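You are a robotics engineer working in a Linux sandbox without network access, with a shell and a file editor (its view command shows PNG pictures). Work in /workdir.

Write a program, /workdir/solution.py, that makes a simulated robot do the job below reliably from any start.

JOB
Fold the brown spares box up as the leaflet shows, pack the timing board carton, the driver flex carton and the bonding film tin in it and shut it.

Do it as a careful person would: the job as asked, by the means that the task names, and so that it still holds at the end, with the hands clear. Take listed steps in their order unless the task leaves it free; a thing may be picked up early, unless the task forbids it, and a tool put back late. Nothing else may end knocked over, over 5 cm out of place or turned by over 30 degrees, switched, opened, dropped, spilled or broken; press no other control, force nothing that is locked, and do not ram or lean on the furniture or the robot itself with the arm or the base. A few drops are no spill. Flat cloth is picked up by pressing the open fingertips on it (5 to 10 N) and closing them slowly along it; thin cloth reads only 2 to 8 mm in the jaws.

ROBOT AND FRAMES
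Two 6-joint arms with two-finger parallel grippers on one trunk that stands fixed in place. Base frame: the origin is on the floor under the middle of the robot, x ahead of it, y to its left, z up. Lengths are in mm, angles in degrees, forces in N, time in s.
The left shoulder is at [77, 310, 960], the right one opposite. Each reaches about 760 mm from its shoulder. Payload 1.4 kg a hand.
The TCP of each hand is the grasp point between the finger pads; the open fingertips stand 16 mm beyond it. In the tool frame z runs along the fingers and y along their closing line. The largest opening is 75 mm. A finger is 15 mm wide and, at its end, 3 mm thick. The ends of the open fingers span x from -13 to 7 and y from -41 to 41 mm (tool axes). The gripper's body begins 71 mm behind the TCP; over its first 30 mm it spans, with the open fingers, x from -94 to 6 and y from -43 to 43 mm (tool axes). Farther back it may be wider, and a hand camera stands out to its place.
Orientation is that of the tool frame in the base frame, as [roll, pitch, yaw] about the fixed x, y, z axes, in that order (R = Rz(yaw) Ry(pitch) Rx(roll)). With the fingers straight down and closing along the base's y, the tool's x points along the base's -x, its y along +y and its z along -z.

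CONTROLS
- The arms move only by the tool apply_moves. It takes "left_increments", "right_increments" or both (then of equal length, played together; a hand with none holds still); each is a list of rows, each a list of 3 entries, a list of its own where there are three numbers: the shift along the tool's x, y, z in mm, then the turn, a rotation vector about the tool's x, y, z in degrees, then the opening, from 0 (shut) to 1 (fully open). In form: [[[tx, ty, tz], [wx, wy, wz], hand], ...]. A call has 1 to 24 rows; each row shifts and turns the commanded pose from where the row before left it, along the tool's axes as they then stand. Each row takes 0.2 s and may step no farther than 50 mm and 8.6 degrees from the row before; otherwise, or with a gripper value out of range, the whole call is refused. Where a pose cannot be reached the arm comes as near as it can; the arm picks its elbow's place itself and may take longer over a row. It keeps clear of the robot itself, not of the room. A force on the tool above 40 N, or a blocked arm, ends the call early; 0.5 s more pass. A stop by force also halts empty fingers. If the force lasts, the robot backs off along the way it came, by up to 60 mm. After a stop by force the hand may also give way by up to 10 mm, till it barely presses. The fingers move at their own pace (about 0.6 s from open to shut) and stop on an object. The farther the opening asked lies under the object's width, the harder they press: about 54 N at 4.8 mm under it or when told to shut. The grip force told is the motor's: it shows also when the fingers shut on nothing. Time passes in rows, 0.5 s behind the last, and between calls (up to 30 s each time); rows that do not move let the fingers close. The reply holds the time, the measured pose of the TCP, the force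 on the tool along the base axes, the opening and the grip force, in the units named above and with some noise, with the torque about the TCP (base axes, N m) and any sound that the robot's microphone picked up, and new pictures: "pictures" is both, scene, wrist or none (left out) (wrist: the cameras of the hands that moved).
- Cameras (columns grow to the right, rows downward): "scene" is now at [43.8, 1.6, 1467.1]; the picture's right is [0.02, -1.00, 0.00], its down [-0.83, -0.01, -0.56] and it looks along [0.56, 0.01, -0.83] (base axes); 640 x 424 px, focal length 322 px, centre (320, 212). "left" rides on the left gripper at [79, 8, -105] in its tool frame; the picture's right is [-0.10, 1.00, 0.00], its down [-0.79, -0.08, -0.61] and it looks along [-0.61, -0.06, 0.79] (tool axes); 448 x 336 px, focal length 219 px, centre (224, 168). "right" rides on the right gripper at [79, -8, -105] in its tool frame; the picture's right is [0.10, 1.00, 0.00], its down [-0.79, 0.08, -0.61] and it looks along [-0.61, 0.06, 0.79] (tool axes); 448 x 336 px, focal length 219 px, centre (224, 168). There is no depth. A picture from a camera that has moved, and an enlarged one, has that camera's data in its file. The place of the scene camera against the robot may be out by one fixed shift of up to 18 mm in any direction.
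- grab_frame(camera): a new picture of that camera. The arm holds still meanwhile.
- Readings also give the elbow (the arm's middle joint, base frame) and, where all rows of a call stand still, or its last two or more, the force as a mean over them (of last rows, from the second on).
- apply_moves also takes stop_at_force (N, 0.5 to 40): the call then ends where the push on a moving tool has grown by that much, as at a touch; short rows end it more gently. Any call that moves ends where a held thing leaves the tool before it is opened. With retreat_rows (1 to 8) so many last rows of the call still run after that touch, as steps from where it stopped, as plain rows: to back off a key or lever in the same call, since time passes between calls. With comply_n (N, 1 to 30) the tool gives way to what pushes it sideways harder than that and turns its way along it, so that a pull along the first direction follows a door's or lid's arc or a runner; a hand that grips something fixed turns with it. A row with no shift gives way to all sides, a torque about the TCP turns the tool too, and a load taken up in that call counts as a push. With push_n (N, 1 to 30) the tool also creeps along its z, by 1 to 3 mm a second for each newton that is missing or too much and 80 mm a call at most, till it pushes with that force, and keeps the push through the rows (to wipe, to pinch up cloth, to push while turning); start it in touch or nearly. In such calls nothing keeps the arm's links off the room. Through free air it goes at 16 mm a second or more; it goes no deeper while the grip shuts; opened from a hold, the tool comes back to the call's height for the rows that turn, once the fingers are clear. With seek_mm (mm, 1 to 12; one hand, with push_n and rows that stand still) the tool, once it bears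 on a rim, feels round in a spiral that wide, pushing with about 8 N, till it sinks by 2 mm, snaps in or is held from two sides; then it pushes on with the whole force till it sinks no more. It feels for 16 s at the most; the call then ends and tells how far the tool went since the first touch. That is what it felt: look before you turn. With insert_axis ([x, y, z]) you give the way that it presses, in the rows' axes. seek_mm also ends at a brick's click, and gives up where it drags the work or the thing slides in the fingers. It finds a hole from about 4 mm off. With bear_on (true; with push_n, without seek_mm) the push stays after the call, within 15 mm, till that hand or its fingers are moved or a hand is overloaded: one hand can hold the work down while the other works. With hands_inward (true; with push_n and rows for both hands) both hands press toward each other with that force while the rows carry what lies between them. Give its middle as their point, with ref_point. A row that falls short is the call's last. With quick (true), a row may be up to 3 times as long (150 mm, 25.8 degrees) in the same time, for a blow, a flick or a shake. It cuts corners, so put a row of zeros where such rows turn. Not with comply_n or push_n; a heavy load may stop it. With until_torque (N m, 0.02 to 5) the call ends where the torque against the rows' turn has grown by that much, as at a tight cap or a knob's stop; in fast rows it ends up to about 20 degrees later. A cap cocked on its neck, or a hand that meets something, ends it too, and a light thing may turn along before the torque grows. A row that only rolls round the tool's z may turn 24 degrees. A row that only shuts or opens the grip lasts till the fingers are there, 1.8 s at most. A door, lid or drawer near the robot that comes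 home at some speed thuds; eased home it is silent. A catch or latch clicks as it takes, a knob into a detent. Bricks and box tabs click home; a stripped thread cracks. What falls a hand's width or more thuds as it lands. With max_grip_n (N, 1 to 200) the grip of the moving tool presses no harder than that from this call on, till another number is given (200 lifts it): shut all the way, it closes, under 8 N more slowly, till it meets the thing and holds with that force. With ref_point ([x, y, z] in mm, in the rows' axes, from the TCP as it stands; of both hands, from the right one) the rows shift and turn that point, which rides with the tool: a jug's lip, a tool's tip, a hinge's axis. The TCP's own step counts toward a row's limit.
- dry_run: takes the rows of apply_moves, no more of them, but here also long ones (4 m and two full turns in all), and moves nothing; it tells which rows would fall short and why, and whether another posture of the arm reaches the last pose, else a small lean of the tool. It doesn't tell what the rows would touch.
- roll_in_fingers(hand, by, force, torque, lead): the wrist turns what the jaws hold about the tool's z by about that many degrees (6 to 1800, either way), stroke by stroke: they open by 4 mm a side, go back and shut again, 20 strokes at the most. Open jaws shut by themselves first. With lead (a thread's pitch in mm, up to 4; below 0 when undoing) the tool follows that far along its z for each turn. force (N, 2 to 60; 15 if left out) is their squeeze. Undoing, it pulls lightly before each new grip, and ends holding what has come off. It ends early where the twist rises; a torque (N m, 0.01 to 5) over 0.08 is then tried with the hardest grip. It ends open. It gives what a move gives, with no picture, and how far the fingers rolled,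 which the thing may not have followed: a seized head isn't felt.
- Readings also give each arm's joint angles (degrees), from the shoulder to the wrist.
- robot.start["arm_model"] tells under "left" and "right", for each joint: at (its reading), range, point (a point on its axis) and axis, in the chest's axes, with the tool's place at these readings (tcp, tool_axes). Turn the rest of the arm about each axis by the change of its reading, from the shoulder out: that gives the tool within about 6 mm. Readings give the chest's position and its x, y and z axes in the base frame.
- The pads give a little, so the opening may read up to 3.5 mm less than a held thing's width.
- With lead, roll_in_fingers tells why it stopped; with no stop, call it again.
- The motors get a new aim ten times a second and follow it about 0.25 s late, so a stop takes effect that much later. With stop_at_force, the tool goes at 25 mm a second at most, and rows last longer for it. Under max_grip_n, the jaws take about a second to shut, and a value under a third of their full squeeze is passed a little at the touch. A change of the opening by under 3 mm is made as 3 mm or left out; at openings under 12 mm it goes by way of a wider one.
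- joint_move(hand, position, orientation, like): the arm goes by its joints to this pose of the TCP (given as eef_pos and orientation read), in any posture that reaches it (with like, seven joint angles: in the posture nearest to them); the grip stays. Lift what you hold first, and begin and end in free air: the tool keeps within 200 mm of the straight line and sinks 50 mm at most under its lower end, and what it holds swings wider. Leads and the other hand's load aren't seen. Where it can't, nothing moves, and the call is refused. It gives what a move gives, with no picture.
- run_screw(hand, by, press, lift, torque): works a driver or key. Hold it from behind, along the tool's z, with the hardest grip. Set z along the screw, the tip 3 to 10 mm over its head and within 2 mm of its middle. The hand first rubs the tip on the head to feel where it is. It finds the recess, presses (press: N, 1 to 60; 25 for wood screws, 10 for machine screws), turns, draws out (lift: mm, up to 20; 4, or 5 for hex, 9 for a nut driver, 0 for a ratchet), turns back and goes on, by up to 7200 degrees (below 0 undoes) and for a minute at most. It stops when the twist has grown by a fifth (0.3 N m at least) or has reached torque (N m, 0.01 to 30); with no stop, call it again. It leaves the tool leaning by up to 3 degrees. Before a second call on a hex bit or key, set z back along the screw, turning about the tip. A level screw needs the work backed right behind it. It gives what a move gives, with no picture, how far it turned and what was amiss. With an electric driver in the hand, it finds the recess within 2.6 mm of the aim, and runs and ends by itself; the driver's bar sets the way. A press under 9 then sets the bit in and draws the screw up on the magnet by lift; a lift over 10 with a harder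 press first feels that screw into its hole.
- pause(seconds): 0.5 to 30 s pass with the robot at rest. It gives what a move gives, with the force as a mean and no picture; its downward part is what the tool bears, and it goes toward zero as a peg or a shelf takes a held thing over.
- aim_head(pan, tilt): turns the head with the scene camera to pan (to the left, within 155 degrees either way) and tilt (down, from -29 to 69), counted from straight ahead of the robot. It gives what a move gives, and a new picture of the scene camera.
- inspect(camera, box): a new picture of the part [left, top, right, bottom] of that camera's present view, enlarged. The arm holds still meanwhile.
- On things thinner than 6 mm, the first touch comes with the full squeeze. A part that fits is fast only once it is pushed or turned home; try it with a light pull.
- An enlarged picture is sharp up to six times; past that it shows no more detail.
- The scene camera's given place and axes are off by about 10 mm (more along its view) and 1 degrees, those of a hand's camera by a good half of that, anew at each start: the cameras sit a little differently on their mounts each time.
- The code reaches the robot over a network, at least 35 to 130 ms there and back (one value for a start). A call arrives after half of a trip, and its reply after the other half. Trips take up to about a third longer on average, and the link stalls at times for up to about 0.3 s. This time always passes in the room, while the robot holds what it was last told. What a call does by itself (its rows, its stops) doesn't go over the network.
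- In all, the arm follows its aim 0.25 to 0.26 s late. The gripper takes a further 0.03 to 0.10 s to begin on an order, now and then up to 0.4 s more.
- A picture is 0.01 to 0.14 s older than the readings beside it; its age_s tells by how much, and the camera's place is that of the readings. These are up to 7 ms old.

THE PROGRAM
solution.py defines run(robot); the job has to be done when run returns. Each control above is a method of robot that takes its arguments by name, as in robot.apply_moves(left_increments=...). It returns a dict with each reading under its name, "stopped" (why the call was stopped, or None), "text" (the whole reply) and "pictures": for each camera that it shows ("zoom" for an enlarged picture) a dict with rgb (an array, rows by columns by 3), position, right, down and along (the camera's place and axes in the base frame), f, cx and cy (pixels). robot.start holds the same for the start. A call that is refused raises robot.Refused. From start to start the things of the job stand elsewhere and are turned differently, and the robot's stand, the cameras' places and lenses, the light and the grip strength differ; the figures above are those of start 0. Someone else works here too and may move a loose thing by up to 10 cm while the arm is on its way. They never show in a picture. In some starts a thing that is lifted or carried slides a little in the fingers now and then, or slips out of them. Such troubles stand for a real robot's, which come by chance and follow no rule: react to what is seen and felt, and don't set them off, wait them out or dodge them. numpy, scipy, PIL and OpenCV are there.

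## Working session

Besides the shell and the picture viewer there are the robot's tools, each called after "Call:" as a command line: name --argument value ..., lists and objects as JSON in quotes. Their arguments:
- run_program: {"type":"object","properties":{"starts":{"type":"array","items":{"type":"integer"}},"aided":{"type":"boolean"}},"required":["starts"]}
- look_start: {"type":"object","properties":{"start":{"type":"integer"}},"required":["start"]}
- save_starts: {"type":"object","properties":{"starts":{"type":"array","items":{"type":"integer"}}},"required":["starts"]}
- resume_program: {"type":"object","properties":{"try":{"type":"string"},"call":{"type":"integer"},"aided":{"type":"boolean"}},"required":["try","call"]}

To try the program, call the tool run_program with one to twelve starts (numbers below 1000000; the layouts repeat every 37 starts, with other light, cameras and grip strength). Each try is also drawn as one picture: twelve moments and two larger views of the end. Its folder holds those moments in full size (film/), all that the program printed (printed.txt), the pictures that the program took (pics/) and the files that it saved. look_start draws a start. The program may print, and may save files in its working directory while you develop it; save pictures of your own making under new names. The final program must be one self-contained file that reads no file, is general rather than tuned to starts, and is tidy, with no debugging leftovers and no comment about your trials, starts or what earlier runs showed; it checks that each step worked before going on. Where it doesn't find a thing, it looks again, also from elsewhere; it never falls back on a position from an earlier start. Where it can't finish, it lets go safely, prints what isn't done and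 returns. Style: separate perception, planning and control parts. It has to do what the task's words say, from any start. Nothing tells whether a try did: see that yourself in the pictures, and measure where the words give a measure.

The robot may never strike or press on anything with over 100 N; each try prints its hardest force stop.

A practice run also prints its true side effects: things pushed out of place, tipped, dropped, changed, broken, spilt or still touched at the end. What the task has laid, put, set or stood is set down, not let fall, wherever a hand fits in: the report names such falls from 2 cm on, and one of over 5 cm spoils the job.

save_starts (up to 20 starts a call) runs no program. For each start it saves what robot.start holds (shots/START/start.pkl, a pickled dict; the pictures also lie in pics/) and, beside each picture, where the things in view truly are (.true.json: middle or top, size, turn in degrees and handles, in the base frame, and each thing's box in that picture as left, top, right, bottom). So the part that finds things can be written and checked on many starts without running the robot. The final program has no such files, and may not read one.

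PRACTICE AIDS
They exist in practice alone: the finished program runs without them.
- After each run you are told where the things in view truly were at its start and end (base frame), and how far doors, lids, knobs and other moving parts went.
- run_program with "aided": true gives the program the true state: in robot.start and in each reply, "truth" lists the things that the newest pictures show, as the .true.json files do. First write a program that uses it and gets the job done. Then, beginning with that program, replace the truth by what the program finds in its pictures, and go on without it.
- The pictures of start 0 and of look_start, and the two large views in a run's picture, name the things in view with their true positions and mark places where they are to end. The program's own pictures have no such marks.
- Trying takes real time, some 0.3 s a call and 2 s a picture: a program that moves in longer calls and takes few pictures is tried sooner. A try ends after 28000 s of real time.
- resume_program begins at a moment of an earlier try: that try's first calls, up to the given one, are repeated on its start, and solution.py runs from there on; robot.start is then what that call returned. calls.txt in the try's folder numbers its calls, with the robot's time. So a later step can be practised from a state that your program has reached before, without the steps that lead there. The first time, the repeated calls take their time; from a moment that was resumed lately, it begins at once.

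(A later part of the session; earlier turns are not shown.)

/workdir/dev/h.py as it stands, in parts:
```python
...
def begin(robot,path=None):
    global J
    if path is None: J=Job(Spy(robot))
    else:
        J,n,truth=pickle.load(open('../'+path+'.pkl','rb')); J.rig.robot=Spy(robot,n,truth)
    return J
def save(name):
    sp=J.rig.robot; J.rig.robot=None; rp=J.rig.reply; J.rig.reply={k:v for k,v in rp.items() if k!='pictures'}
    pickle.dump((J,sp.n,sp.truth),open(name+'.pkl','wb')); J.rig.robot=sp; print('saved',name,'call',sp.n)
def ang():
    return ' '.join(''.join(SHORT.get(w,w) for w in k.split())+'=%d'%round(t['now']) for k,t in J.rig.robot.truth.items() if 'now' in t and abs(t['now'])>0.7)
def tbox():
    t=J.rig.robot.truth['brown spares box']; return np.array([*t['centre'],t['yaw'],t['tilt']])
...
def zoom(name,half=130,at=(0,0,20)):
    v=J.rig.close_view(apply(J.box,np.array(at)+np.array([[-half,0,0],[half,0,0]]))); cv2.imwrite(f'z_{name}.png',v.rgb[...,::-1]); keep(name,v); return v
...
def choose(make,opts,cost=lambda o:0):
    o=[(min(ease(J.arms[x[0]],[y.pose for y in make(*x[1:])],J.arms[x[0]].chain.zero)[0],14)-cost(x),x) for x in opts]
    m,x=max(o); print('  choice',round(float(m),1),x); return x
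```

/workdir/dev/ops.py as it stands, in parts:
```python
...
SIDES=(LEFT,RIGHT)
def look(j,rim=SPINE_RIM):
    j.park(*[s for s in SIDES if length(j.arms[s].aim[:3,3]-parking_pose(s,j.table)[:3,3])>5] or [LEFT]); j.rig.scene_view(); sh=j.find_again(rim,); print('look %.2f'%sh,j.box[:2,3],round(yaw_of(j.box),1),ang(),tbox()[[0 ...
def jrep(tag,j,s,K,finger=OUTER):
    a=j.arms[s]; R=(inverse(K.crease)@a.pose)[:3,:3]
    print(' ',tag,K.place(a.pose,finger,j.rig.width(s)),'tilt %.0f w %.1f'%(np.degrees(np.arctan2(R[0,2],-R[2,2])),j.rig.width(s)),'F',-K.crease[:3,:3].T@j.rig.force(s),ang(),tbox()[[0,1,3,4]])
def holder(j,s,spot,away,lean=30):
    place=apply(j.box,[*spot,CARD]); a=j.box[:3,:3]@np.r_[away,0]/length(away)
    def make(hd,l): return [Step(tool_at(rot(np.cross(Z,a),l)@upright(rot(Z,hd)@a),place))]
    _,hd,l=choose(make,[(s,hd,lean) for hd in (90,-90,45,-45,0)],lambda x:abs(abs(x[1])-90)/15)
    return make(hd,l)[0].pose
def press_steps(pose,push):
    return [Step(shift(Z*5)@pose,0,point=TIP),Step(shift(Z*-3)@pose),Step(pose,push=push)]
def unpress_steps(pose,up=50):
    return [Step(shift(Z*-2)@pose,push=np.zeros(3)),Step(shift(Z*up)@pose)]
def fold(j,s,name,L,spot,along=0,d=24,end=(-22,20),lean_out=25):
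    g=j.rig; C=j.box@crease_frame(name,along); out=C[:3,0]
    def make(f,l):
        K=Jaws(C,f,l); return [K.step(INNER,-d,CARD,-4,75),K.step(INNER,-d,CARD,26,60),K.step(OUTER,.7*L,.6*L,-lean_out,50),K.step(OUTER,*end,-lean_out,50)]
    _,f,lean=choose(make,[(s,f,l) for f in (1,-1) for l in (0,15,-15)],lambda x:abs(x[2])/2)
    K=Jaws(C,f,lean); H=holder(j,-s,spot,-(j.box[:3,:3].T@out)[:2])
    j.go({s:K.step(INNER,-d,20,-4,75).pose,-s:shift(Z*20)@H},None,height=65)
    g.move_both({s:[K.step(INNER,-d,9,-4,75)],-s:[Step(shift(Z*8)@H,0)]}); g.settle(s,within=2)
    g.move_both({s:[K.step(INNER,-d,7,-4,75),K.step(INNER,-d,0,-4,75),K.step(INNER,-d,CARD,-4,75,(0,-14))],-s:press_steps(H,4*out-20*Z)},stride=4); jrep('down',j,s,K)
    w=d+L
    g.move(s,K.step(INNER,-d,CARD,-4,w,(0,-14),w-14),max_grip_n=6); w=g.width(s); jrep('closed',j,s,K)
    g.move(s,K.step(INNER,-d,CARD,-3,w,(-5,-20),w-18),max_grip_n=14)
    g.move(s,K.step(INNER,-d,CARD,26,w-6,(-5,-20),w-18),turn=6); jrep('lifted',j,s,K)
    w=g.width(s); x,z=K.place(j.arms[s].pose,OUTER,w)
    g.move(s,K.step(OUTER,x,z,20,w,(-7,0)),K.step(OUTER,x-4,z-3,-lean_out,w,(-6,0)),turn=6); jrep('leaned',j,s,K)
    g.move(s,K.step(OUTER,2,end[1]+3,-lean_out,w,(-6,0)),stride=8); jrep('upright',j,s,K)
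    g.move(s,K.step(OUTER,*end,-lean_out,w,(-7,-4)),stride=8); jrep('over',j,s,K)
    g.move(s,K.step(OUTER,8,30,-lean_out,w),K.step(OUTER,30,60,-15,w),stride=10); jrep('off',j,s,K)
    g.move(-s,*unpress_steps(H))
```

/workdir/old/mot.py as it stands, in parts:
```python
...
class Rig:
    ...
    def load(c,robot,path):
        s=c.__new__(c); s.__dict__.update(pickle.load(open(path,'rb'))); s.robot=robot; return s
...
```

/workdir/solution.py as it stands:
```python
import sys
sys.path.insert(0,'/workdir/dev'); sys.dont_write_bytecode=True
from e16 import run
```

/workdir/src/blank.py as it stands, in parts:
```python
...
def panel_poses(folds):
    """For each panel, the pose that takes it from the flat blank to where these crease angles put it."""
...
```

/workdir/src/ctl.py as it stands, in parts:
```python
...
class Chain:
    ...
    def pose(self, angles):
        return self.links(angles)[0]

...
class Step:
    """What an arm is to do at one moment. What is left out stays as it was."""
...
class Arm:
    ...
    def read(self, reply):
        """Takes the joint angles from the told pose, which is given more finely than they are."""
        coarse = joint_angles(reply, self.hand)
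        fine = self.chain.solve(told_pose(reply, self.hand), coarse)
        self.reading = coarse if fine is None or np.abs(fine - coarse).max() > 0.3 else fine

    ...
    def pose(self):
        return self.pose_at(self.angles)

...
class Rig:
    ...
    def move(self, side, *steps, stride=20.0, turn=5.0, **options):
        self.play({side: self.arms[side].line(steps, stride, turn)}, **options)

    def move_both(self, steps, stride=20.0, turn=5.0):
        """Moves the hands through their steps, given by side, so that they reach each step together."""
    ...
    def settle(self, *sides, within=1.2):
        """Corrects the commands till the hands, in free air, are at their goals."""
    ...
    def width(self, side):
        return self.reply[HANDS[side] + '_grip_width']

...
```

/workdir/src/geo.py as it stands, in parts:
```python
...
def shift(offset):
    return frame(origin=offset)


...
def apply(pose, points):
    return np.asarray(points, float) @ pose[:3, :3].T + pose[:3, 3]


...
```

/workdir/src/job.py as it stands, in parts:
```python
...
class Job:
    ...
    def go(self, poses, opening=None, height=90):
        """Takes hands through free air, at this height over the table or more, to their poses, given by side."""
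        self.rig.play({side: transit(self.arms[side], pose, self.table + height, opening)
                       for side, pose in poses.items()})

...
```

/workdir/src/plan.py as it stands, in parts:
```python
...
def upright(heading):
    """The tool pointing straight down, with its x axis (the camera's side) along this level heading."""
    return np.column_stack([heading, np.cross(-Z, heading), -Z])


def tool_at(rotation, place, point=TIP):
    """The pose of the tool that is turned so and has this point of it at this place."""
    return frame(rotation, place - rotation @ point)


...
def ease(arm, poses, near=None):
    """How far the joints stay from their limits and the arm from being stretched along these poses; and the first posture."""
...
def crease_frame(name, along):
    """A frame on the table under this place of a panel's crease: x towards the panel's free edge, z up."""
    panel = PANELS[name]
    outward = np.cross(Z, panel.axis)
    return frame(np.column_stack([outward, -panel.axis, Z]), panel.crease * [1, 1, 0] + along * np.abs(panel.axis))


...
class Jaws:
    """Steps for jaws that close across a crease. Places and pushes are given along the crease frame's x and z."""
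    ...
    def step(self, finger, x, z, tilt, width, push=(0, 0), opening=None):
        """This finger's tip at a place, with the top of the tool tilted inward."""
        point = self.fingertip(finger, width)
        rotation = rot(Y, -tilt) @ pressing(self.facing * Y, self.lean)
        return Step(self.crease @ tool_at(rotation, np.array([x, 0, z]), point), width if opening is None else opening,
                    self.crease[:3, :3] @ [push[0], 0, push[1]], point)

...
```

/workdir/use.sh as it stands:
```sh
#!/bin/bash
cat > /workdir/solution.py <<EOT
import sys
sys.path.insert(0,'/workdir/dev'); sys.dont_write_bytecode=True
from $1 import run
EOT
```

View /workdir/runs/035_start12/film.png

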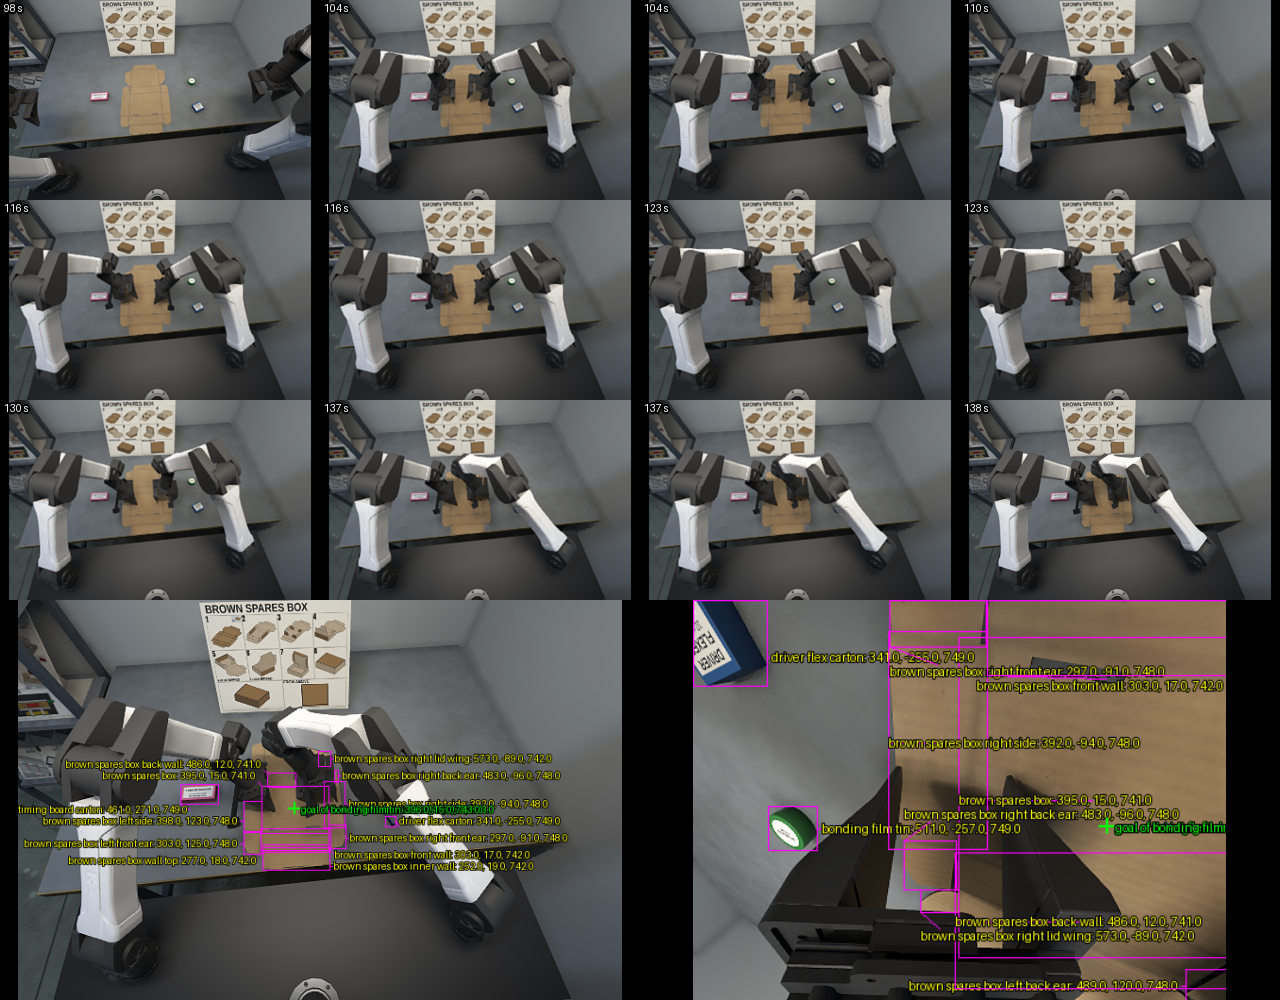

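```bash
cd /workdir && grep -n -i "reach\|meet" runs/035_start12/text.txt | cut -c1-500; python3 - <<'EOF'
import pickle
s=pickle.load(open('/workdir/shots/12/start.pkl','rb'))
import json
print(json.dumps(s['arm_model']['left']))
EOF
```

```text
488:right hand out of reach, approached as far as the arm can: row 5 (row 5: the arm would meet the other arm; short by 7.0 mm and 2.0 degrees)
{"at": [32.66, 18.28, 0.0, 89.3, 72.05, 89.31, 32.22], "range": [[-148.0, 173.0], [-88.0, 118.0], [0.0, 0.0], [2.0, 175.0], [-88.0, 88.0], [2.0, 178.0], [-118.0, 118.0]], "point": [[60.0, 300.0, -40.9], [76.8, 289.2, 0.0], [76.8, 289.2, 0.0], [146.5, 244.5, 250.7], [358.4, 108.7, 233.9], [392.1, 87.1, 160.1], [358.8, 108.0, 124.6]], "axis": [[0.0, 0.0, -1.0], [0.5396, 0.8419, 0.0], [0.0, 0.0, 0.0], [0.5396, 0.8419, 0.0], [0.5396, 0.8419, 0.0], [0.8419, -0.5396, 0.0064], [0.0011, 0.0136, 0.9999]], "slides": [false, false, false, false, false, false, false], "tcp": [314.7, 106.5, -6.3], "tool_axes": [[-1.0, 0.0077, 0.001], [0.0077, 0.9999, -0.0136], [-0.0011, -0.0136, -0.9999]]}
```

```bash
cd /workdir && python3 - <<'EOF'
s=open('dev/ops.py').read()
s=s[:s.index('def fold(')]
s+='''def fold(j,s,name,L,spot,along=0,d=24,end=(-22,20),lo=30,push=6):
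    g=j.rig; C=j.box@crease_frame(name,along); out=C[:3,0]
    def make(f,l):
        K=Jaws(C,f,l); return [K.step(INNER,-d,CARD,-4,75),K.step(INNER,-d,CARD,24,60),K.step(OUTER,L+8,0,-lo,50),K.step(OUTER,*end,-lo,50)]
    _,f,lean=choose(make,[(s,f,l) for f in (1,-1) for l in (0,15,-15)],lambda x:abs(x[2])/2)
    K=Jaws(C,f,lean); H=holder(j,-s,spot,-(j.box[:3,:3].T@out)[:2])
    j.go({s:K.step(INNER,-d,20,-4,75).pose,-s:shift(Z*55-70*out)@H},None,height=65)
    g.move_both({s:[K.step(INNER,-d,9,-4,75)],-s:[Step(opening=0)]}); g.settle(s,within=2)
    g.move(s,K.step(INNER,-d,0,-4,75),K.step(INNER,-d,CARD,-4,75,(0,-14)),stride=4); jrep('down',j,s,K)
    w=d+L
    g.move(s,K.step(INNER,-d,CARD,-4,w,(0,-14),w-14),max_grip_n=6); w=g.width(s); jrep('closed',j,s,K)
    g.move(s,K.step(INNER,-d,CARD,-3,w,(-3,-21),w-18),max_grip_n=14)
    g.move(s,K.step(INNER,-d,CARD,24,w-6,(-3,-21),w-18),turn=6); jrep('lifted',j,s,K)
    g.move(s,K.step(INNER,-d,CARD,22,75,(0,-12)),K.step(INNER,-d,CARD+6,10,75),K.step(OUTER,L+12,8,-lo,60),turn=6)
    g.move_both({s:[K.step(OUTER,L+10,4,-lo,50)],-s:[Step(shift(Z*12)@H)]}); jrep('ready',j,s,K)
    g.move(-s,*press_steps(H,3*out-20*Z),stride=4)
    g.move(s,K.step(OUTER,L+8,-1,-lo,50),K.step(OUTER,L-3,-1,-lo,50,(-push,0)),stride=5); jrep('touch',j,s,K)
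    g.move(s,K.step(OUTER,.8*L,8,-lo,50,(-push,1)),K.step(OUTER,.45*L,.45*L,-lo,50,(-push,0)),stride=5); jrep('scooped',j,s,K)
    g.move(s,K.step(OUTER,2,end[1]+3,-lo,50,(-push,0)),stride=8); jrep('upright',j,s,K)
    g.move(s,K.step(OUTER,*end,-lo,50,(-push-1,-4)),stride=8); jrep('over',j,s,K)
    g.move(s,K.step(OUTER,8,30,-lo,50),K.step(OUTER,30,60,-15,50),stride=10); jrep('off',j,s,K)
    g.move(-s,Step(push=-Z*8),*unpress_steps(H),stride=50)
'''
open('dev/ops.py','w').write(s)
EOF
cat > dev/e16.py <<'EOF'
from ops import *
def run(robot):
    j=begin(robot,'021_start12/std'); g=j.rig
    for side in SIDES:
        fold(j,side,('side',side),45.2,(-side*45,0)); look(j)
    zoom('sides'); save('sides')
EOF
```

```text
(no output)
```

Call:
resume_program --try "021_start12" --call 62 --aided true

```text
start 12: the program ran to its end; ended at 175 s after 39 calls; force stops 0; side effects: none; picture: runs/036_start12/film.png
truly, at the start (base frame, mm): brown spares box middle [407.0, 56.0, 741.0], turned -94.0 degrees; timing board carton middle [461.0, 271.0, 749.0], turned -92.0 degrees; brown spares box inside top [408.0, 56.0, 743.0], turned -94.0 degrees; driver flex carton middle [341.0, -255.0, 749.0], turned -70.0 degrees; bonding film tin middle [511.0, -257.0, 749.0], turned -98.0 degrees; brown spares box front wall middle [315.0, 63.0, 741.0], turned to -0.0 degrees (shut 90.0, open 0.0); brown spares box wall top middle [289.0, 65.0, 741.0], turned to -0.0 degrees (shut 90.0, open 0.0); brown spares box inner wall middle [264.0, 66.0, 741.0], turned to 0.0 degrees (shut 90.0, open 0.0); brown spares box left front ear middle [321.0, 172.0, 741.0], turned to -0.0 degrees (shut 90.0, open 0.0); brown spares box left side middle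 [415.0, 165.0, 741.0], turned to 0.0 degrees (shut 90.0, open 0.0); brown spares box right front ear middle [304.0, -46.0, 741.0], turned to -0.0 degrees (shut 90.0, open 0.0); brown spares box right side middle [398.0, -53.0, 741.0], turned to 0.0 degrees (shut 90.0, open 0.0); brown spares box back wall middle [498.0, 49.0, 741.0], turned to -0.0 degrees (shut 90.0, open 0.0); brown spares box left back ear middle [506.0, 158.0, 741.0], turned to 0.0 degrees (shut 90.0, open 0.0); brown spares box right back ear middle [489.0, -60.0, 741.0], turned to 0.0 degrees (shut 90.0, open 0.0); brown spares box lid middle [584.0, 43.0, 741.0], turned to 0.0 degrees (shut 90.0, open 0.0)
truly, at the end (base frame, mm): brown spares box middle [395.0, 25.0, 741.0], turned -93.0 degrees; timing board carton middle [461.0, 271.0, 749.0], turned -92.0 degrees; brown spares box inside top [396.0, 25.0, 743.0], turned -93.0 degrees; driver flex carton middle [341.0, -255.0, 749.0], turned -70.0 degrees; bonding film tin middle [511.0, -257.0, 749.0], turned -98.0 degrees; brown spares box left front ear middle [305.0, 135.0, 754.0], turned to -0.0 degrees (shut 90.0, open 0.0); brown spares box left side middle [400.0, 131.0, 754.0], turned to 33.0 degrees (shut 90.0, open 0.0); brown spares box right front ear middle [296.0, -76.0, 753.0], turned to 0.0 degrees (shut 90.0, open 0.0); brown spares box right side middle [390.0, -80.0, 753.0], turned to 31.1 degrees (shut 90.0, open 0.0); brown spares box left back ear middle [491.0, 126.0, 754.0], turned to 0.2 degrees (shut 90.0, open 0.0)
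truly, parts that move: brown spares box front wall turns from 90 (shut) to 0 (open) degrees: -0 at the start, -0 to 0.2 on the way, 0.2 at the end; brown spares box wall top turns from 90 (shut) to 0 (open) degrees: -0 at the start, -0 to -0 on the way, -0 at the end; brown spares box inner wall turns from 90 (shut) to 0 (open) degrees: 0 at the start, 0 to 0 on the way, -0 at the end; brown spares box left front ear turns from 90 (shut) to 0 (open) degrees: -0 at the start, -0 to -0 on the way, -0 at the end; brown spares box left side turns from 90 (shut) to 0 (open) degrees: 0 at the start, 0 to 65.9 on the way, 33 at the end; brown spares box right front ear turns from 90 (shut) to 0 (open) degrees: -0 at the start, -0 to -0 on the way, 0 at the end; brown spares box right side turns from 90 (shut) to 0 (open) degrees: 0 at the start, 0 to 63.8 on the way, 31.1 at the end; brown spares box back wall turns from 90 (shut) to 0 (open) degrees: -0 at the start, -0 to 0.1 on the way, 0.1 at the end
  choice 14.0 (-1, 1, 0)
  choice 14.0 (1, -90, 30)
  down [51.8 -0.7] tilt -2 w 74.7 F [  2.9   0.9 -11.3]  [394.  22. -92.   0.]
  closed [48.6 -0.8] tilt -2 w 67.2 F [ -0.1  -0.6 -13.3]  [394.  25. -92.   0.]
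  lifted [36.7 29.8] tilt 25 w 60.0 F [ -4.9   0.  -22.4] Lside=41 [394.  24. -92.   0.]
  ready [55.4  1. ] tilt -30 w 51.0 F [ 0.5 -0.3 -0.4] Lside=16 [394.  24. -92.   0.]
  touch [32.7  1.1] tilt -32 w 51.3 F [-3.3 -1.  -1.3] Lside=26 [394.  24. -92.   0.]
  scooped [15.6 17.9] tilt -31 w 51.6 F [-5.3 -0.5  3.1] Lside=58 [394.  24. -92.   0.]
  upright [12.5 15.6] tilt -28 w 51.6 F [-8.3 -1.7 -0.4] Lside=63 [394.  24. -92.   0.]
  over [5.9 3.6] tilt -24 w 49.5 F [-10.4  -0.9  -1.6] Lside=66 [394.  24. -92.   0.]
  off [29.6 59.9] tilt -15 w 48.9 F [ 0.2 -1.2  0.8] Lside=33 [394.  23. -92.   0.]
look 0.88 [408.9  26.1] -93.1 Lside=33 [394.  23. -92.   0.]
  choice 13.1 (1, -1, 0)
  choice 14.0 (-1, 90, 30)
  down [50.4  0.8] tilt -3 w 74.7 F [  4.4  -0.2 -10.3] Lside=33 [394.  23. -92.   0.]
  closed [48.4  0.3] tilt -2 w 66.9 F [  0.8   0.4 -14.3] Lside=33 [394.  22. -92.   0.]
  lifted [35.6 28.3] tilt 26 w 54.0 F [ -3.8  -1.9 -21.5] Lside=33 Rside=38 [394.  23. -92.   0.]
  ready [56.3  2.1] tilt -30 w 50.4 F [-0.2 -0.4  0.2] Lside=33 Rside=15 [395.  25. -93.   0.]
  touch [33.1  1.8] tilt -32 w 50.7 F [-5.5  1.5 -1.9] Lside=33 Rside=19 [395.  25. -93.   0.]
  scooped [19.1 20.5] tilt -31 w 51.0 F [-5.5  0.2  2.2] Lside=33 Rside=50 [395.  25. -93.   0.]
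  upright [ 9.6 19. ] tilt -29 w 51.0 F [-7.4  0.2 -2.3] Lside=33 Rside=61 [395.  25. -93.   0.]
  over [1.2 3.2] tilt -25 w 51.0 F [-9.7  1.  -1.6] Lside=33 Rside=64 [395.  25. -93.   0.]
  off [32.1 59. ] tilt -15 w 50.4 F [-0.7  0.3  1.5] Lside=33 Rside=31 [395.  25. -93.   0.]
look 0.87 [409.5  28.2] -93.3 Lside=33 Rside=31 [395.  25. -93.   0.]
saved sides call 101
```

```bash
cd /workdir && python3 - <<'EOF'
s=open('dev/ops.py').read()
a=s.index("    g.move_both({s:[K.step(OUTER,L+10,4")
s=s[:a]+'''    w=42
    g.move_both({s:[K.step(OUTER,L+10,4,-lo,w)],-s:[Step(shift(Z*12)@H)]}); jrep('ready',j,s,K)
    g.move(-s,*press_steps(H,3*out-20*Z),stride=4)
    g.move(s,K.step(OUTER,L+8,-1,-lo,w),K.step(OUTER,L-3,-1,-lo,w,(-push,0)),stride=5); jrep('touch',j,s,K)
    g.move(s,K.step(OUTER,.8*L,8,-lo,w,(-push,1)),K.step(OUTER,.5*L,.45*L,-8,w,(-push,0)),stride=5); jrep('scooped',j,s,K)
    g.move(s,K.step(OUTER,0,.55*L,3,w,(-push+1,0)),stride=8); jrep('upright',j,s,K)
    g.move(s,K.step(OUTER,*end,-3,w,(-push-1,-3)),stride=8); jrep('over',j,s,K)
    g.move(s,K.step(OUTER,12,30,-5,w),K.step(OUTER,30,60,-10,w),stride=10); jrep('off',j,s,K)
    g.move(-s,Step(push=-Z*8),*unpress_steps(H),stride=50)
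'''
open('dev/ops.py','w').write(s)
EOF
```

```text
(no output)
```

Call:
resume_program --try "021_start12" --call 62 --aided true

```text
start 12: the program ran to its end; ended at 176 s after 39 calls; force stops 0; side effects: none; picture: runs/037_start12/film.png
truly, at the start (base frame, mm): brown spares box middle [407.0, 56.0, 741.0], turned -94.0 degrees; timing board carton middle [461.0, 271.0, 749.0], turned -92.0 degrees; brown spares box inside top [408.0, 56.0, 743.0], turned -94.0 degrees; driver flex carton middle [341.0, -255.0, 749.0], turned -70.0 degrees; bonding film tin middle [511.0, -257.0, 749.0], turned -98.0 degrees; brown spares box front wall middle [315.0, 63.0, 741.0], turned to -0.0 degrees (shut 90.0, open 0.0); brown spares box wall top middle [289.0, 65.0, 741.0], turned to -0.0 degrees (shut 90.0, open 0.0); brown spares box inner wall middle [264.0, 66.0, 741.0], turned to 0.0 degrees (shut 90.0, open 0.0); brown spares box left front ear middle [321.0, 172.0, 741.0], turned to -0.0 degrees (shut 90.0, open 0.0); brown spares box left side middle [415.0, 165.0, 741.0], turned to 0.0 degrees (shut 90.0, open 0.0); brown spares box right front ear middle [304.0, -46.0, 741.0], turned to -0.0 degrees (shut 90.0, open 0.0); brown spares box right side middle [398.0, -53.0, 741.0], turned to 0.0 degrees (shut 90.0, open 0.0); brown spares box back wall middle [498.0, 49.0, 741.0], turned to -0.0 degrees (shut 90.0, open 0.0); brown spares box left back ear middle [506.0, 158.0, 741.0], turned to 0.0 degrees (shut 90.0, open 0.0); brown spares box right back ear middle [489.0, -60.0, 741.0], turned to 0.0 degrees (shut 90.0, open 0.0); brown spares box lid middle [584.0, 43.0, 741.0], turned to 0.0 degrees (shut 90.0,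 open 0.0)
truly, at the end (base frame, mm): brown spares box middle [394.0, 27.0, 741.0], turned -93.0 degrees; timing board carton middle [461.0, 271.0, 749.0], turned -92.0 degrees; brown spares box inside top [396.0, 27.0, 743.0], turned -93.0 degrees; driver flex carton middle [341.0, -255.0, 749.0], turned -70.0 degrees; bonding film tin middle [511.0, -257.0, 749.0], turned -98.0 degrees; brown spares box left front ear middle [304.0, 127.0, 762.0], turned to -1.1 degrees (shut 90.0, open 0.0); brown spares box left side middle [399.0, 122.0, 763.0], turned to 68.6 degrees (shut 90.0, open 0.0); brown spares box right front ear middle [296.0, -63.0, 762.0], turned to -1.1 degrees (shut 90.0, open 0.0); brown spares box right side middle [390.0, -67.0, 763.0], turned to 69.6 degrees (shut 90.0, open 0.0)
truly, parts that move: brown spares box front wall turns from 90 (shut) to 0 (open) degrees: -0 at the start, -0 to 0.4 on the way, 0.2 at the end; brown spares box wall top turns from 90 (shut) to 0 (open) degrees: -0 at the start, -0.1 to -0 on the way, -0.1 at the end; brown spares box inner wall turns from 90 (shut) to 0 (open) degrees: 0 at the start, 0 to 0 on the way, -0 at the end; brown spares box left front ear turns from 90 (shut) to 0 (open) degrees: -0 at the start, -1.8 to -0 on the way, -1.1 at the end; brown spares box left side turns from 90 (shut) to 0 (open) degrees: 0 at the start, 0 to 135.5 on the way, 68.6 at the end; brown spares box right front ear turns from 90 (shut) to 0 (open) degrees: -0 at the start, -2.7 to 0.1 on the way, -1.1 at the end; brown spares box right side turns from 90 (shut) to 0 (open) degrees: 0 at the start, 0 to 135.9 on the way, 69.6 at the end; brown spares box back wall turns from 90 (shut) to 0 (open) degrees: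 -0 at the start, -0 to 0.2 on the way, 0 at the end
  choice 14.0 (-1, 1, 0)
  choice 14.0 (1, -90, 30)
  down [51.1 -0.9] tilt -2 w 74.7 F [ 1.8 -0.7 -9.7]  [394.  22. -92.   0.]
  closed [49.3 -0.9] tilt -2 w 67.8 F [ -0.   -1.2 -12.7]  [394.  25. -92.   0.]
  lifted [36.8 29.5] tilt 25 w 59.1 F [ -3.3   1.1 -22.5] Lside=40 [394.  24. -92.   0.]
  ready [55.8  0.3] tilt -30 w 43.2 F [ 0.7 -2.  -1.1] Lside=16 [394.  23. -92.   0.]
  touch [31.8  2. ] tilt -32 w 42.6 F [-4.3 -1.1  0.2] Lside=26 [394.  23. -92.   0.]
  scooped [ 9.7 21.2] tilt -11 w 42.6 F [-5.2 -3.  -0.9] Lside=76 [394.  23. -92.   0.]
  upright [ 1.2 22.4] tilt 3 w 42.6 F [-6.8 -3.7 -0.5] Lside=94 [394.  23. -92.   0.]
  over [-15.1  17.9] tilt -1 w 42.9 F [-6.4  2.1 -2.8] Lfear=-2 Lside=136 Lbear=-2 [394.  23. -92.   0.]
  off [30.  58.5] tilt -10 w 42.3 F [ 0.2 -0.3  0.7] Lfear=-1 Lside=69 Lbear=-1 [394.  23. -92.   0.]
look 0.82 [408.6  26.1] -93.0 Lfear=-1 Lside=69 Lbear=-1 [394.  23. -92.   0.]
  choice 13.2 (1, -1, 0)
  choice 14.0 (-1, 90, 30)
  down [50.   0.6] tilt -3 w 74.7 F [  5.3   0.5 -11.6] Lfear=-1 Lside=69 Lbear=-1 [394.  23. -92.   0.]
  closed [46.5  0.5] tilt -2 w 63.9 F [  0.5   0.9 -14.2] Lfear=-1 Lside=69 Lbear=-1 [394.  21. -92.   0.]
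  lifted [34.2 26.6] tilt 27 w 48.3 F [ -2.5  -2.3 -22.5] Lfear=-1 Lside=69 Rside=33 Lbear=-1 [394.  25. -92.   0.]
  ready [55.2  3.4] tilt -30 w 42.0 F [-0.2  0.2 -0.4] Lfear=-1 Lside=69 Rside=15 Lbear=-1 [394.  28. -93.   0.]
  touch [30.7  1.9] tilt -33 w 42.3 F [-4.1  0.5  0.2] Lfear=-1 Lside=69 Rside=18 Lbear=-1 [394.  27. -93.   0.]
  scooped [20.5 22.1] tilt -9 w 42.6 F [-7.3  2.  -2.5] Lfear=-1 Lside=69 Rside=55 Lbear=-1 [394.  28. -93.   0.]
  upright [-4.2 28.7] tilt 2 w 42.3 F [-6.1  2.6 -2.2] Lfear=-1 Lside=69 Rside=92 Lbear=-1 [394.  28. -93.   0.]
  over [-25.3  23.9] tilt -3 w 42.6 F [-6.9 -0.3 -2. ] Lfear=-1 Lside=69 Rfear=-3 Rside=136 Lbear=-1 Rbear=-3 [394.  28. -93.   0.]
  off [30.9 59.3] tilt -10 w 42.0 F [ 1.6 -1.8  0.1] Lfear=-1 Lside=69 Rfear=-1 Rside=70 Lbear=-1 Rbear=-1 [394.  28. -93.   0.]
look 0.80 [409.1  30.3] -93.3 Lfear=-1 Lside=69 Rfear=-1 Rside=70 Lbear=-1 Rbear=-1 [394.  27. -93.   0.]
saved sides call 101
```

```bash
cd /workdir && cat >> dev/ops.py <<'EOF'
def ears(j,side,ts=76,e=17,r=36):
    g=j.rig; s=side; a=j.arms[s]
    H=holder(j,-s,(-s*50,0),(-s,0)); first=True
    for name,end in (('back ear',1),('front ear',-1)):
        def E(phi,opening=0,out=0,push=0):
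            flat=tool_at(np.column_stack([-end*Y,np.cross(-side*X,-end*Y),-side*X]),np.array([side*(129.7-e+out),end*(65.8+r),CARD/2]))
            P=j.box@panel_poses({('side',side):ts,(name,side):phi})[name,side]
            return Step(P@flat,opening,P[:3,2]*push,TIP)
        ok=[p for p in range(0,161,5) if ease(a,[E(p).pose],a.chain.zero)[0]>3]; p0,top=ok[0],ok[-1]; print(name,side,p0,top)
        if first:
            j.go({s:E(p0,out=35).pose,-s:shift(Z*50)@H},None,height=65); g.move_both({s:[E(p0,60,out=35)],-s:[Step(opening=0)]})
            g.move(-s,*press_steps(H,-12*Z),stride=10); first=False
        else: j.go({s:E(p0,out=35).pose},60,height=65)
        g.move(s,E(p0,60),stride=10); g.move(s,E(p0,0),max_grip_n=25); w=g.width(s); print('  pinched',w,ang())
        g.move(s,*[E(p,push=1) for p in np.linspace(p0,top,22)[1:]],turn=7.5); print('  top',g.width(s),ang(),tbox())
        g.move(s,*[E(p) for p in np.linspace(top,85,11)[1:]],turn=7.5)
        g.move(s,E(85,18),E(85,18),E(85,18,out=45),stride=12); print('  off',ang(),tbox())
    g.move(-s,*unpress_steps(H),stride=50)
EOF
cat > dev/e17.py <<'EOF'
from ops import *
def run(robot):
    j=begin(robot,'037_start12/sides'); g=j.rig
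    for side in (RIGHT,LEFT):
        ears(j,side); look(j)
    zoom('ears'); save('ears')
EOF
./use.sh e17
```

```text
(no output)
```

Call:
resume_program --try "037_start12" --call 101 --aided true

```text
start 12: the program ran to its end; ended at 281 s after 38 calls; force stops 0; side effects: none; picture: runs/038_start12/film.png
truly, at the start (base frame, mm): brown spares box middle [407.0, 56.0, 741.0], turned -94.0 degrees; timing board carton middle [461.0, 271.0, 749.0], turned -92.0 degrees; brown spares box inside top [408.0, 56.0, 743.0], turned -94.0 degrees; driver flex carton middle [341.0, -255.0, 749.0], turned -70.0 degrees; bonding film tin middle [511.0, -257.0, 749.0], turned -98.0 degrees; brown spares box front wall middle [315.0, 63.0, 741.0], turned to -0.0 degrees (shut 90.0, open 0.0); brown spares box wall top middle [289.0, 65.0, 741.0], turned to -0.0 degrees (shut 90.0, open 0.0); brown spares box inner wall middle [264.0, 66.0, 741.0], turned to 0.0 degrees (shut 90.0, open 0.0); brown spares box left front ear middle [321.0, 172.0, 741.0], turned to -0.0 degrees (shut 90.0, open 0.0); brown spares box left side middle [415.0, 165.0, 741.0], turned to 0.0 degrees (shut 90.0, open 0.0); brown spares box right front ear middle [304.0, -46.0, 741.0], turned to -0.0 degrees (shut 90.0, open 0.0); brown spares box right side middle [398.0, -53.0, 741.0], turned to 0.0 degrees (shut 90.0, open 0.0); brown spares box back wall middle [498.0, 49.0, 741.0], turned to -0.0 degrees (shut 90.0, open 0.0); brown spares box left back ear middle [506.0, 158.0, 741.0], turned to 0.0 degrees (shut 90.0, open 0.0); brown spares box right back ear middle [489.0, -60.0, 741.0], turned to 0.0 degrees (shut 90.0, open 0.0); brown spares box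 lid middle [584.0, 43.0, 741.0], turned to 0.0 degrees (shut 90.0, open 0.0)
truly, at the end (base frame, mm): brown spares box middle [392.0, 27.0, 741.0], turned -92.0 degrees; timing board carton middle [461.0, 271.0, 749.0], turned -92.0 degrees; brown spares box inside top [394.0, 27.0, 743.0], turned -92.0 degrees; driver flex carton middle [341.0, -255.0, 749.0], turned -70.0 degrees; bonding film tin middle [511.0, -257.0, 749.0], turned -98.0 degrees; brown spares box left front ear middle [325.0, 98.0, 773.0], turned to 82.6 degrees (shut 90.0, open 0.0); brown spares box left side middle [396.0, 122.0, 763.0], turned to 69.4 degrees (shut 90.0, open 0.0); brown spares box right side middle [388.0, -67.0, 763.0], turned to 69.9 degrees (shut 90.0, open 0.0); brown spares box left back ear middle [469.0, 96.0, 771.0], turned to 71.0 degrees (shut 90.0, open 0.0)
truly, parts that move: brown spares box front wall turns from 90 (shut) to 0 (open) degrees: -0 at the start, -0 to 0.4 on the way, 0.1 at the end; brown spares box wall top turns from 90 (shut) to 0 (open) degrees: -0 at the start, -0.1 to -0 on the way, -0.1 at the end; brown spares box inner wall turns from 90 (shut) to 0 (open) degrees: 0 at the start, 0 to 0 on the way, -0 at the end; brown spares box left front ear turns from 90 (shut) to 0 (open) degrees: -0 at the start, -1.8 to 159.7 on the way, 82.6 at the end; brown spares box left side turns from 90 (shut) to 0 (open) degrees: 0 at the start, 0 to 135.5 on the way, 69.4 at the end; brown spares box right front ear turns from 90 (shut) to 0 (open) degrees: -0 at the start, -2.7 to 159.9 on the way, 82.8 at the end; brown spares box right side turns from 90 (shut) to 0 (open) degrees: 0 at the start, 0 to 135.9 on the way, 69.9 at the end;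 brown spares box back wall turns from 90 (shut) to 0 (open) degrees: -0 at the start, -0 to 0.2 on the way, 0 at the end
  choice 14.0 (-1, 90, 30)
back ear 1 0 150
  pinched 2.1 Lfear=-1 Lside=69 Rfear=-1 Rside=76 Lbear=-1
  top 2.4 Lfear=-1 Lside=69 Rfear=-1 Rside=76 Lbear=-1 Rbear=150 [393.  27. 741. -93.   0.]
  off Lfear=-1 Lside=69 Rfear=-1 Rside=68 Lbear=-1 Rbear=77 [393.  27. 741. -93.   0.]
front ear 1 15 160
  pinched 2.4 Lfear=-1 Lside=69 Rfear=15 Rside=77 Lbear=-1 Rbear=77
  top 2.4 Lfear=-1 Lside=69 Rfear=160 Rside=76 Lbear=-1 Rbear=77 [393.  26. 741. -93.   0.]
  off Lfear=-1 Lside=69 Rfear=83 Rside=70 Lbear=-1 Rbear=77 [393.  26. 741. -93.   0.]
look 0.72 [407.7  28. ] -93.4 Lfear=-1 Lside=69 Rfear=83 Rside=70 Lbear=-1 Rbear=77 [393.  25. -93.   0.]
  choice 14.0 (1, -90, 30)
back ear -1 0 140
  pinched 2.4 Lfear=-1 Lside=76 Rfear=83 Rside=70 Rbear=77
  top 2.4 Lfear=-1 Lside=76 Rfear=83 Rside=70 Lbear=140 Rbear=77 [392.  26. 742. -92.   0.]
  off Lfear=-1 Lside=68 Rfear=83 Rside=70 Lbear=71 Rbear=77 [391.  27. 741. -92.   0.]
front ear -1 30 160
  pinched 2.4 Lfear=30 Lside=75 Rfear=83 Rside=70 Lbear=71 Rbear=77
  top 2.4 Lfear=160 Lside=76 Rfear=83 Rside=70 Lbear=71 Rbear=77 [392.  27. 742. -92.   0.]
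  off Lfear=83 Lside=69 Rfear=83 Rside=70 Lbear=71 Rbear=77 [392.  27. 741. -92.   0.]
look 0.69 [406.7  30.1] -93.0 Lfear=83 Lside=69 Rfear=83 Rside=70 Lbear=71 Rbear=77 [392.  27. -92.   0.]
saved ears call 139
```

View /workdir/runs/038_start12/z_ears.png

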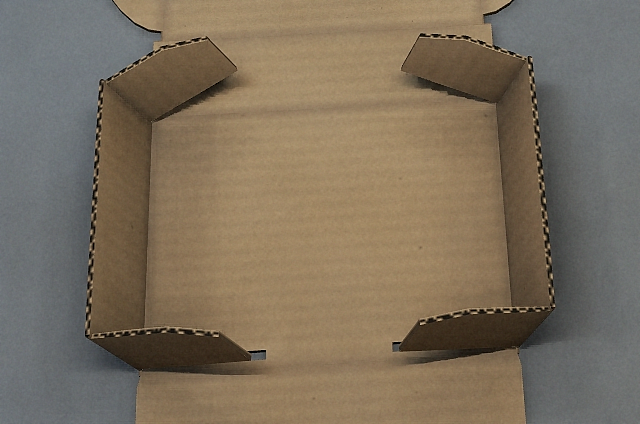

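```bash
cd /workdir && cat >> dev/ops.py <<'EOF'
def prise(j,s,K,L,d=24,P=21,lat=5,S=14,tilt=24):
    g=j.rig
    g.move(s,K.step(INNER,-d,9,-4,75)); g.settle(s,within=2)
    g.move(s,K.step(INNER,-d,0,-4,75),K.step(INNER,-d,CARD,-4,75,(0,-14)),stride=4); jrep('down',j,s,K)
    w=d+L
    g.move(s,K.step(INNER,-d,CARD,-4,w,(0,-14),w-14),max_grip_n=6); w=g.width(s); jrep('closed',j,s,K)
    g.move(s,K.step(INNER,-d,CARD,-3,w,(-lat,-P),w-18),max_grip_n=S)
    g.move(s,K.step(INNER,-d,CARD,tilt,w-6,(-lat,-P),w-18),turn=6); jrep('lifted',j,s,K)
    g.move(s,K.step(INNER,-d,CARD,tilt-2,75,(0,-12)),K.step(INNER,-d,CARD+8,10,75),turn=6)
def lean_pose(place,heading,lean_to,lean):
    return tool_at(rot(np.cross(Z,lean_to),lean)@upright(heading),place)
def raise_front(j,s=RIGHT,lo=5):
    g=j.rig; B=j.box[:3,:3]; a=j.arms[s]
    K=Jaws(j.box@crease_frame('top',s*5),-s,0); F=Jaws(j.box@crease_frame('front',s*5),-s,0); out=F.crease[:3,0]
    print('camera side',K.step(INNER,0,0,0,75).pose[:3,0])
    H=lean_pose(apply(j.box,[-s*20,12,CARD]),B@(-s*X),B@(-s*X+.6*Y),30)
    print(ease(j.arms[-s],[H],a.chain.zero)[0],ease(a,[F.step(OUTER,104,0,-lo,42).pose],a.chain.zero)[0])
    j.go({s:K.step(INNER,-20,20,-4,75).pose,-s:shift(Z*70+B@(-s*60*X+30*Y))@H},75,height=75)
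    prise(j,s,K,48.5,d=20); w=42
    g.move_both({s:[F.step(OUTER,102,14,-lo,60),F.step(OUTER,100,4,-lo,w)],-s:[Step(shift(Z*60)@H,0),Step(shift(Z*12)@H)]}); jrep('ready',j,s,F)
    g.move(-s,*press_steps(H,3*out-20*Z),stride=4)
    g.move(s,F.step(OUTER,98,0,-lo,w),F.step(OUTER,90,0,-lo,w,(-7,0)),stride=5); jrep('touch',j,s,F)
    g.move(s,F.step(OUTER,86,12,-lo,w,(-7,3)),F.step(OUTER,74,38,-lo,w,(-5,1)),stride=6); jrep('scooped',j,s,F)
    g.move(s,F.step(OUTER,47,62,-lo,w,(-3,0)),F.step(OUTER,10,74,0,w,(-3,0)),stride=8); jrep('upright',j,s,F)
    g.move(s,F.step(OUTER,-15,72,0,w,(-5,-2)),stride=8); jrep('over',j,s,F)
    g.move(s,F.step(OUTER,25,90,0,w),F.step(OUTER,45,110,0,w),stride=10); jrep('off',j,s,F)
    return F,H
def roll(j,F,H,s=RIGHT):
    g=j.rig
    g.move(s,F.step(INNER,75,105,0,0),F.step(INNER,72,58,0,0),stride=15)
    g.move(s,F.step(INNER,35,68,0,0,(-3,0)),F.step(INNER,3,80,0,0,(-4,0)),stride=8); jrep('r up',j,s,F,INNER)
    g.move(s,F.step(INNER,-20,72,0,0,(-5,-3)),F.step(INNER,-31,55,0,0,(-2,-6)),stride=6); jrep('r over',j,s,F,INNER)
    g.move(-s,Step(push=-Z*8),*unpress_steps(H,70),Step(shift(Z*70+j.box[:3,:3]@(-s*80*X))@H),stride=50)
    g.move(s,F.step(INNER,-32,46,0,48,(0,-6)),stride=6); jrep('r open',j,s,F,INNER); zoom('open')
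    g.move(s,F.step(INNER,-29,30,0,40,(2,-6)),stride=5); jrep('r down',j,s,F,INNER)
    g.move(s,F.step(INNER,-25,16,0,30,(2,-3)),stride=5); jrep('r down2',j,s,F,INNER); zoom('down')
    g.move(s,F.step(0,-3,14,0,0),max_grip_n=30); jrep('r shut',j,s,F,INNER)
    g.move(s,F.step(0,-3,14,0,0),max_grip_n=200); jrep('r shut2',j,s,F,INNER)
EOF
cat > dev/e18.py <<'EOF'
from ops import *
def run(robot):
    j=begin(robot,'038_start12/ears'); g=j.rig
    F,H=raise_front(j); zoom('front'); j.F,j.H=F,H; save('front')
    roll(j,F,H); save('shut'); s=RIGHT
    g.move(s,F.step(0,-3,14,0,40),F.step(0,-3,14,0,40),F.step(0,-3,70,0,40)); look(j,LID_RIM); zoom('tray'); save('tray')
EOF
./use.sh e18; cd dev; python3 -c "
from h import *
print(crease_frame('top',5)[:3,:3], Jaws(crease_frame('top',5),-1,0).step(INNER,0,0,0,75).pose[:3,0])"
```

```text
[[ 0.  1.  0.]
 [-1.  0.  0.]
 [ 0.  0.  1.]] [-1.  0.  0.]
```

```bash
cd /workdir && sed -i "s/s\*5),-s,0)/s*5),s,0)/g; /camera side/d" dev/ops.py && grep -n "Jaws(j.box" dev/ops.py
```

```text
71:    K=Jaws(j.box@crease_frame('top',s*5),s,0); F=Jaws(j.box@crease_frame('front',s*5),s,0); out=F.crease[:3,0]
```

Call:
resume_program --try "038_start12" --call 139 --aided true

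```text
start 12: the program crashed; ended at 299 s after 11 calls; force stops 0; side effects: none; picture: runs/039_start12/film.png
truly, at the start (base frame, mm): brown spares box middle [407.0, 56.0, 741.0], turned -94.0 degrees; timing board carton middle [461.0, 271.0, 749.0], turned -92.0 degrees; brown spares box inside top [408.0, 56.0, 743.0], turned -94.0 degrees; driver flex carton middle [341.0, -255.0, 749.0], turned -70.0 degrees; bonding film tin middle [511.0, -257.0, 749.0], turned -98.0 degrees; brown spares box front wall middle [315.0, 63.0, 741.0], turned to -0.0 degrees (shut 90.0, open 0.0); brown spares box wall top middle [289.0, 65.0, 741.0], turned to -0.0 degrees (shut 90.0, open 0.0); brown spares box inner wall middle [264.0, 66.0, 741.0], turned to 0.0 degrees (shut 90.0, open 0.0); brown spares box left front ear middle [321.0, 172.0, 741.0], turned to -0.0 degrees (shut 90.0, open 0.0); brown spares box left side middle [415.0, 165.0, 741.0], turned to 0.0 degrees (shut 90.0, open 0.0); brown spares box right front ear middle [304.0, -46.0, 741.0], turned to -0.0 degrees (shut 90.0, open 0.0); brown spares box right side middle [398.0, -53.0, 741.0], turned to 0.0 degrees (shut 90.0, open 0.0); brown spares box back wall middle [498.0, 49.0, 741.0], turned to -0.0 degrees (shut 90.0, open 0.0); brown spares box left back ear middle [506.0, 158.0, 741.0], turned to 0.0 degrees (shut 90.0, open 0.0); brown spares box right back ear middle [489.0, -60.0, 741.0], turned to 0.0 degrees (shut 90.0, open 0.0); brown spares box lid middle [584.0, 43.0, 741.0], turned to 0.0 degrees (shut 90.0, open 0.0)
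truly, at the end (base frame, mm): brown spares box middle [394.0, 27.0, 742.0], turned -92.0 degrees; timing board carton middle [461.0, 271.0, 749.0], turned -92.0 degrees; brown spares box inside top [395.0, 27.0, 743.0], turned -92.0 degrees; bonding film tin middle [511.0, -257.0, 749.0], turned -98.0 degrees; brown spares box wall top middle [276.0, 31.0, 742.0], turned to -1.0 degrees (shut 90.0, open 0.0); brown spares box inner wall middle [251.0, 32.0, 742.0], turned to -0.7 degrees (shut 90.0, open 0.0); brown spares box front wall middle [302.0, 30.0, 742.0], turned to 0.9 degrees (shut 90.0, open 0.0); brown spares box left back ear middle [470.0, 96.0, 771.0], turned to 70.9 degrees (shut 90.0, open 0.0); brown spares box left side middle [397.0, 122.0, 763.0], turned to 69.4 degrees (shut 90.0, open 0.0); brown spares box right front ear middle [322.0, -38.0, 772.0], turned to 82.6 degrees (shut 90.0, open 0.0); brown spares box left front ear middle [327.0, 97.0, 773.0], turned to 82.9 degrees (shut 90.0, open 0.0); brown spares box back wall middle [485.0, 24.0, 742.0], turned to -0.0 degrees (shut 90.0, open 0.0); brown spares box right side middle [390.0, -67.0, 763.0], turned to 69.9 degrees (shut 90.0, open 0.0); brown spares box left lid wing middle [578.0, 119.0, 742.0], turned to 0.2 degrees (shut 90.0, open 0.0); brown spares box right back ear middle [463.0, -46.0, 771.0], turned to 76.8 degrees (shut 90.0, open 0.0); brown spares box lid middle [572.0, 21.0, 742.0], turned to 0.0 degrees (shut 90.0, open 0.0)
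truly, parts that move: brown spares box front wall turns from 90 (shut) to 0 (open) degrees: -0 at the start, -0.1 to 0.9 on the way, 0.9 at the end; brown spares box wall top turns from 90 (shut) to 0 (open) degrees: -0 at the start, -1 to 13.3 on the way, -1 at the end; brown spares box inner wall turns from 90 (shut) to 0 (open) degrees: 0 at the start, -0.7 to 13 on the way, -0.7 at the end; brown spares box left front ear turns from 90 (shut) to 0 (open) degrees: -0 at the start, -1.1 to 159.7 on the way, 82.9 at the end; brown spares box left side turns from 90 (shut) to 0 (open) degrees: 0 at the start, 0 to 76.4 on the way, 69.4 at the end; brown spares box right front ear turns from 90 (shut) to 0 (open) degrees: -0 at the start, -1.1 to 159.9 on the way, 82.6 at the end; brown spares box right side turns from 90 (shut) to 0 (open) degrees: 0 at the start, 0 to 76.9 on the way, 69.9 at the end; brown spares box back wall turns from 90 (shut) to 0 (open) degrees: -0 at the start, -0.1 to 0.2 on the way, -0 at the end
36.05925115226687 50.39449373572444
  down [57.1 -1.3] tilt -4 w 75.0 F [  1.4   0.2 -10.5] Lfear=83 Lside=69 Rfear=83 Rside=70 Lbear=71 Rbear=77 [392.  27. -92.   0.]
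  closed [49.9 -0.6] tilt -4 w 66.6 F [ -2.2  -1.1 -11.4] top=1 Lfear=82 Lside=69 Rfear=83 Rside=70 Lbear=71 Rbear=77 [391.  27. -92.   0.]
  !! 150 stopped (right hand): the held thing left the tool; the commanded pose is now the measured one []
Traceback (most recent call last):
  File "/workdir/dev/e18.py", line 4, in run
    F,H=raise_front(j); zoom('front'); j.F,j.H=F,H; save('front')
        ~~~~~~~~~~~^^^
  File "/workdir/dev/ops.py", line 75, in raise_front
    prise(j,s,K,48.5,d=20); w=42
    ~~~~~^^^^^^^^^^^^^^^^^
  File "/workdir/dev/ops.py", line 65, in prise
    g.move(s,K.step(INNER,-d,CARD,tilt,w-6,(-lat,-P),w-18),turn=6); jrep('lifted',j,s,K)
    ~~~~~~^^^^^^^^^^^^^^^^^^^^^^^^^^^^^^^^^^^^^^^^^^^^^^^^^^^^^^^^
  File "/workdir/src/ctl.py", line 278, in move
    self.play({side: self.arms[side].line(steps, stride, turn)}, **options)
    ~~~~~~~~~^^^^^^^^^^^^^^^^^^^^^^^^^^^^^^^^^^^^^^^^^^^^^^^^^^^^^^^^^^^^^^
  File "/workdir/src/ctl.py", line 275, in play
    raise Trouble('a move was stopped: ' + (reply['stopped'] or 'out of reach'))
geo.Trouble: a move was stopped: out of reach
```

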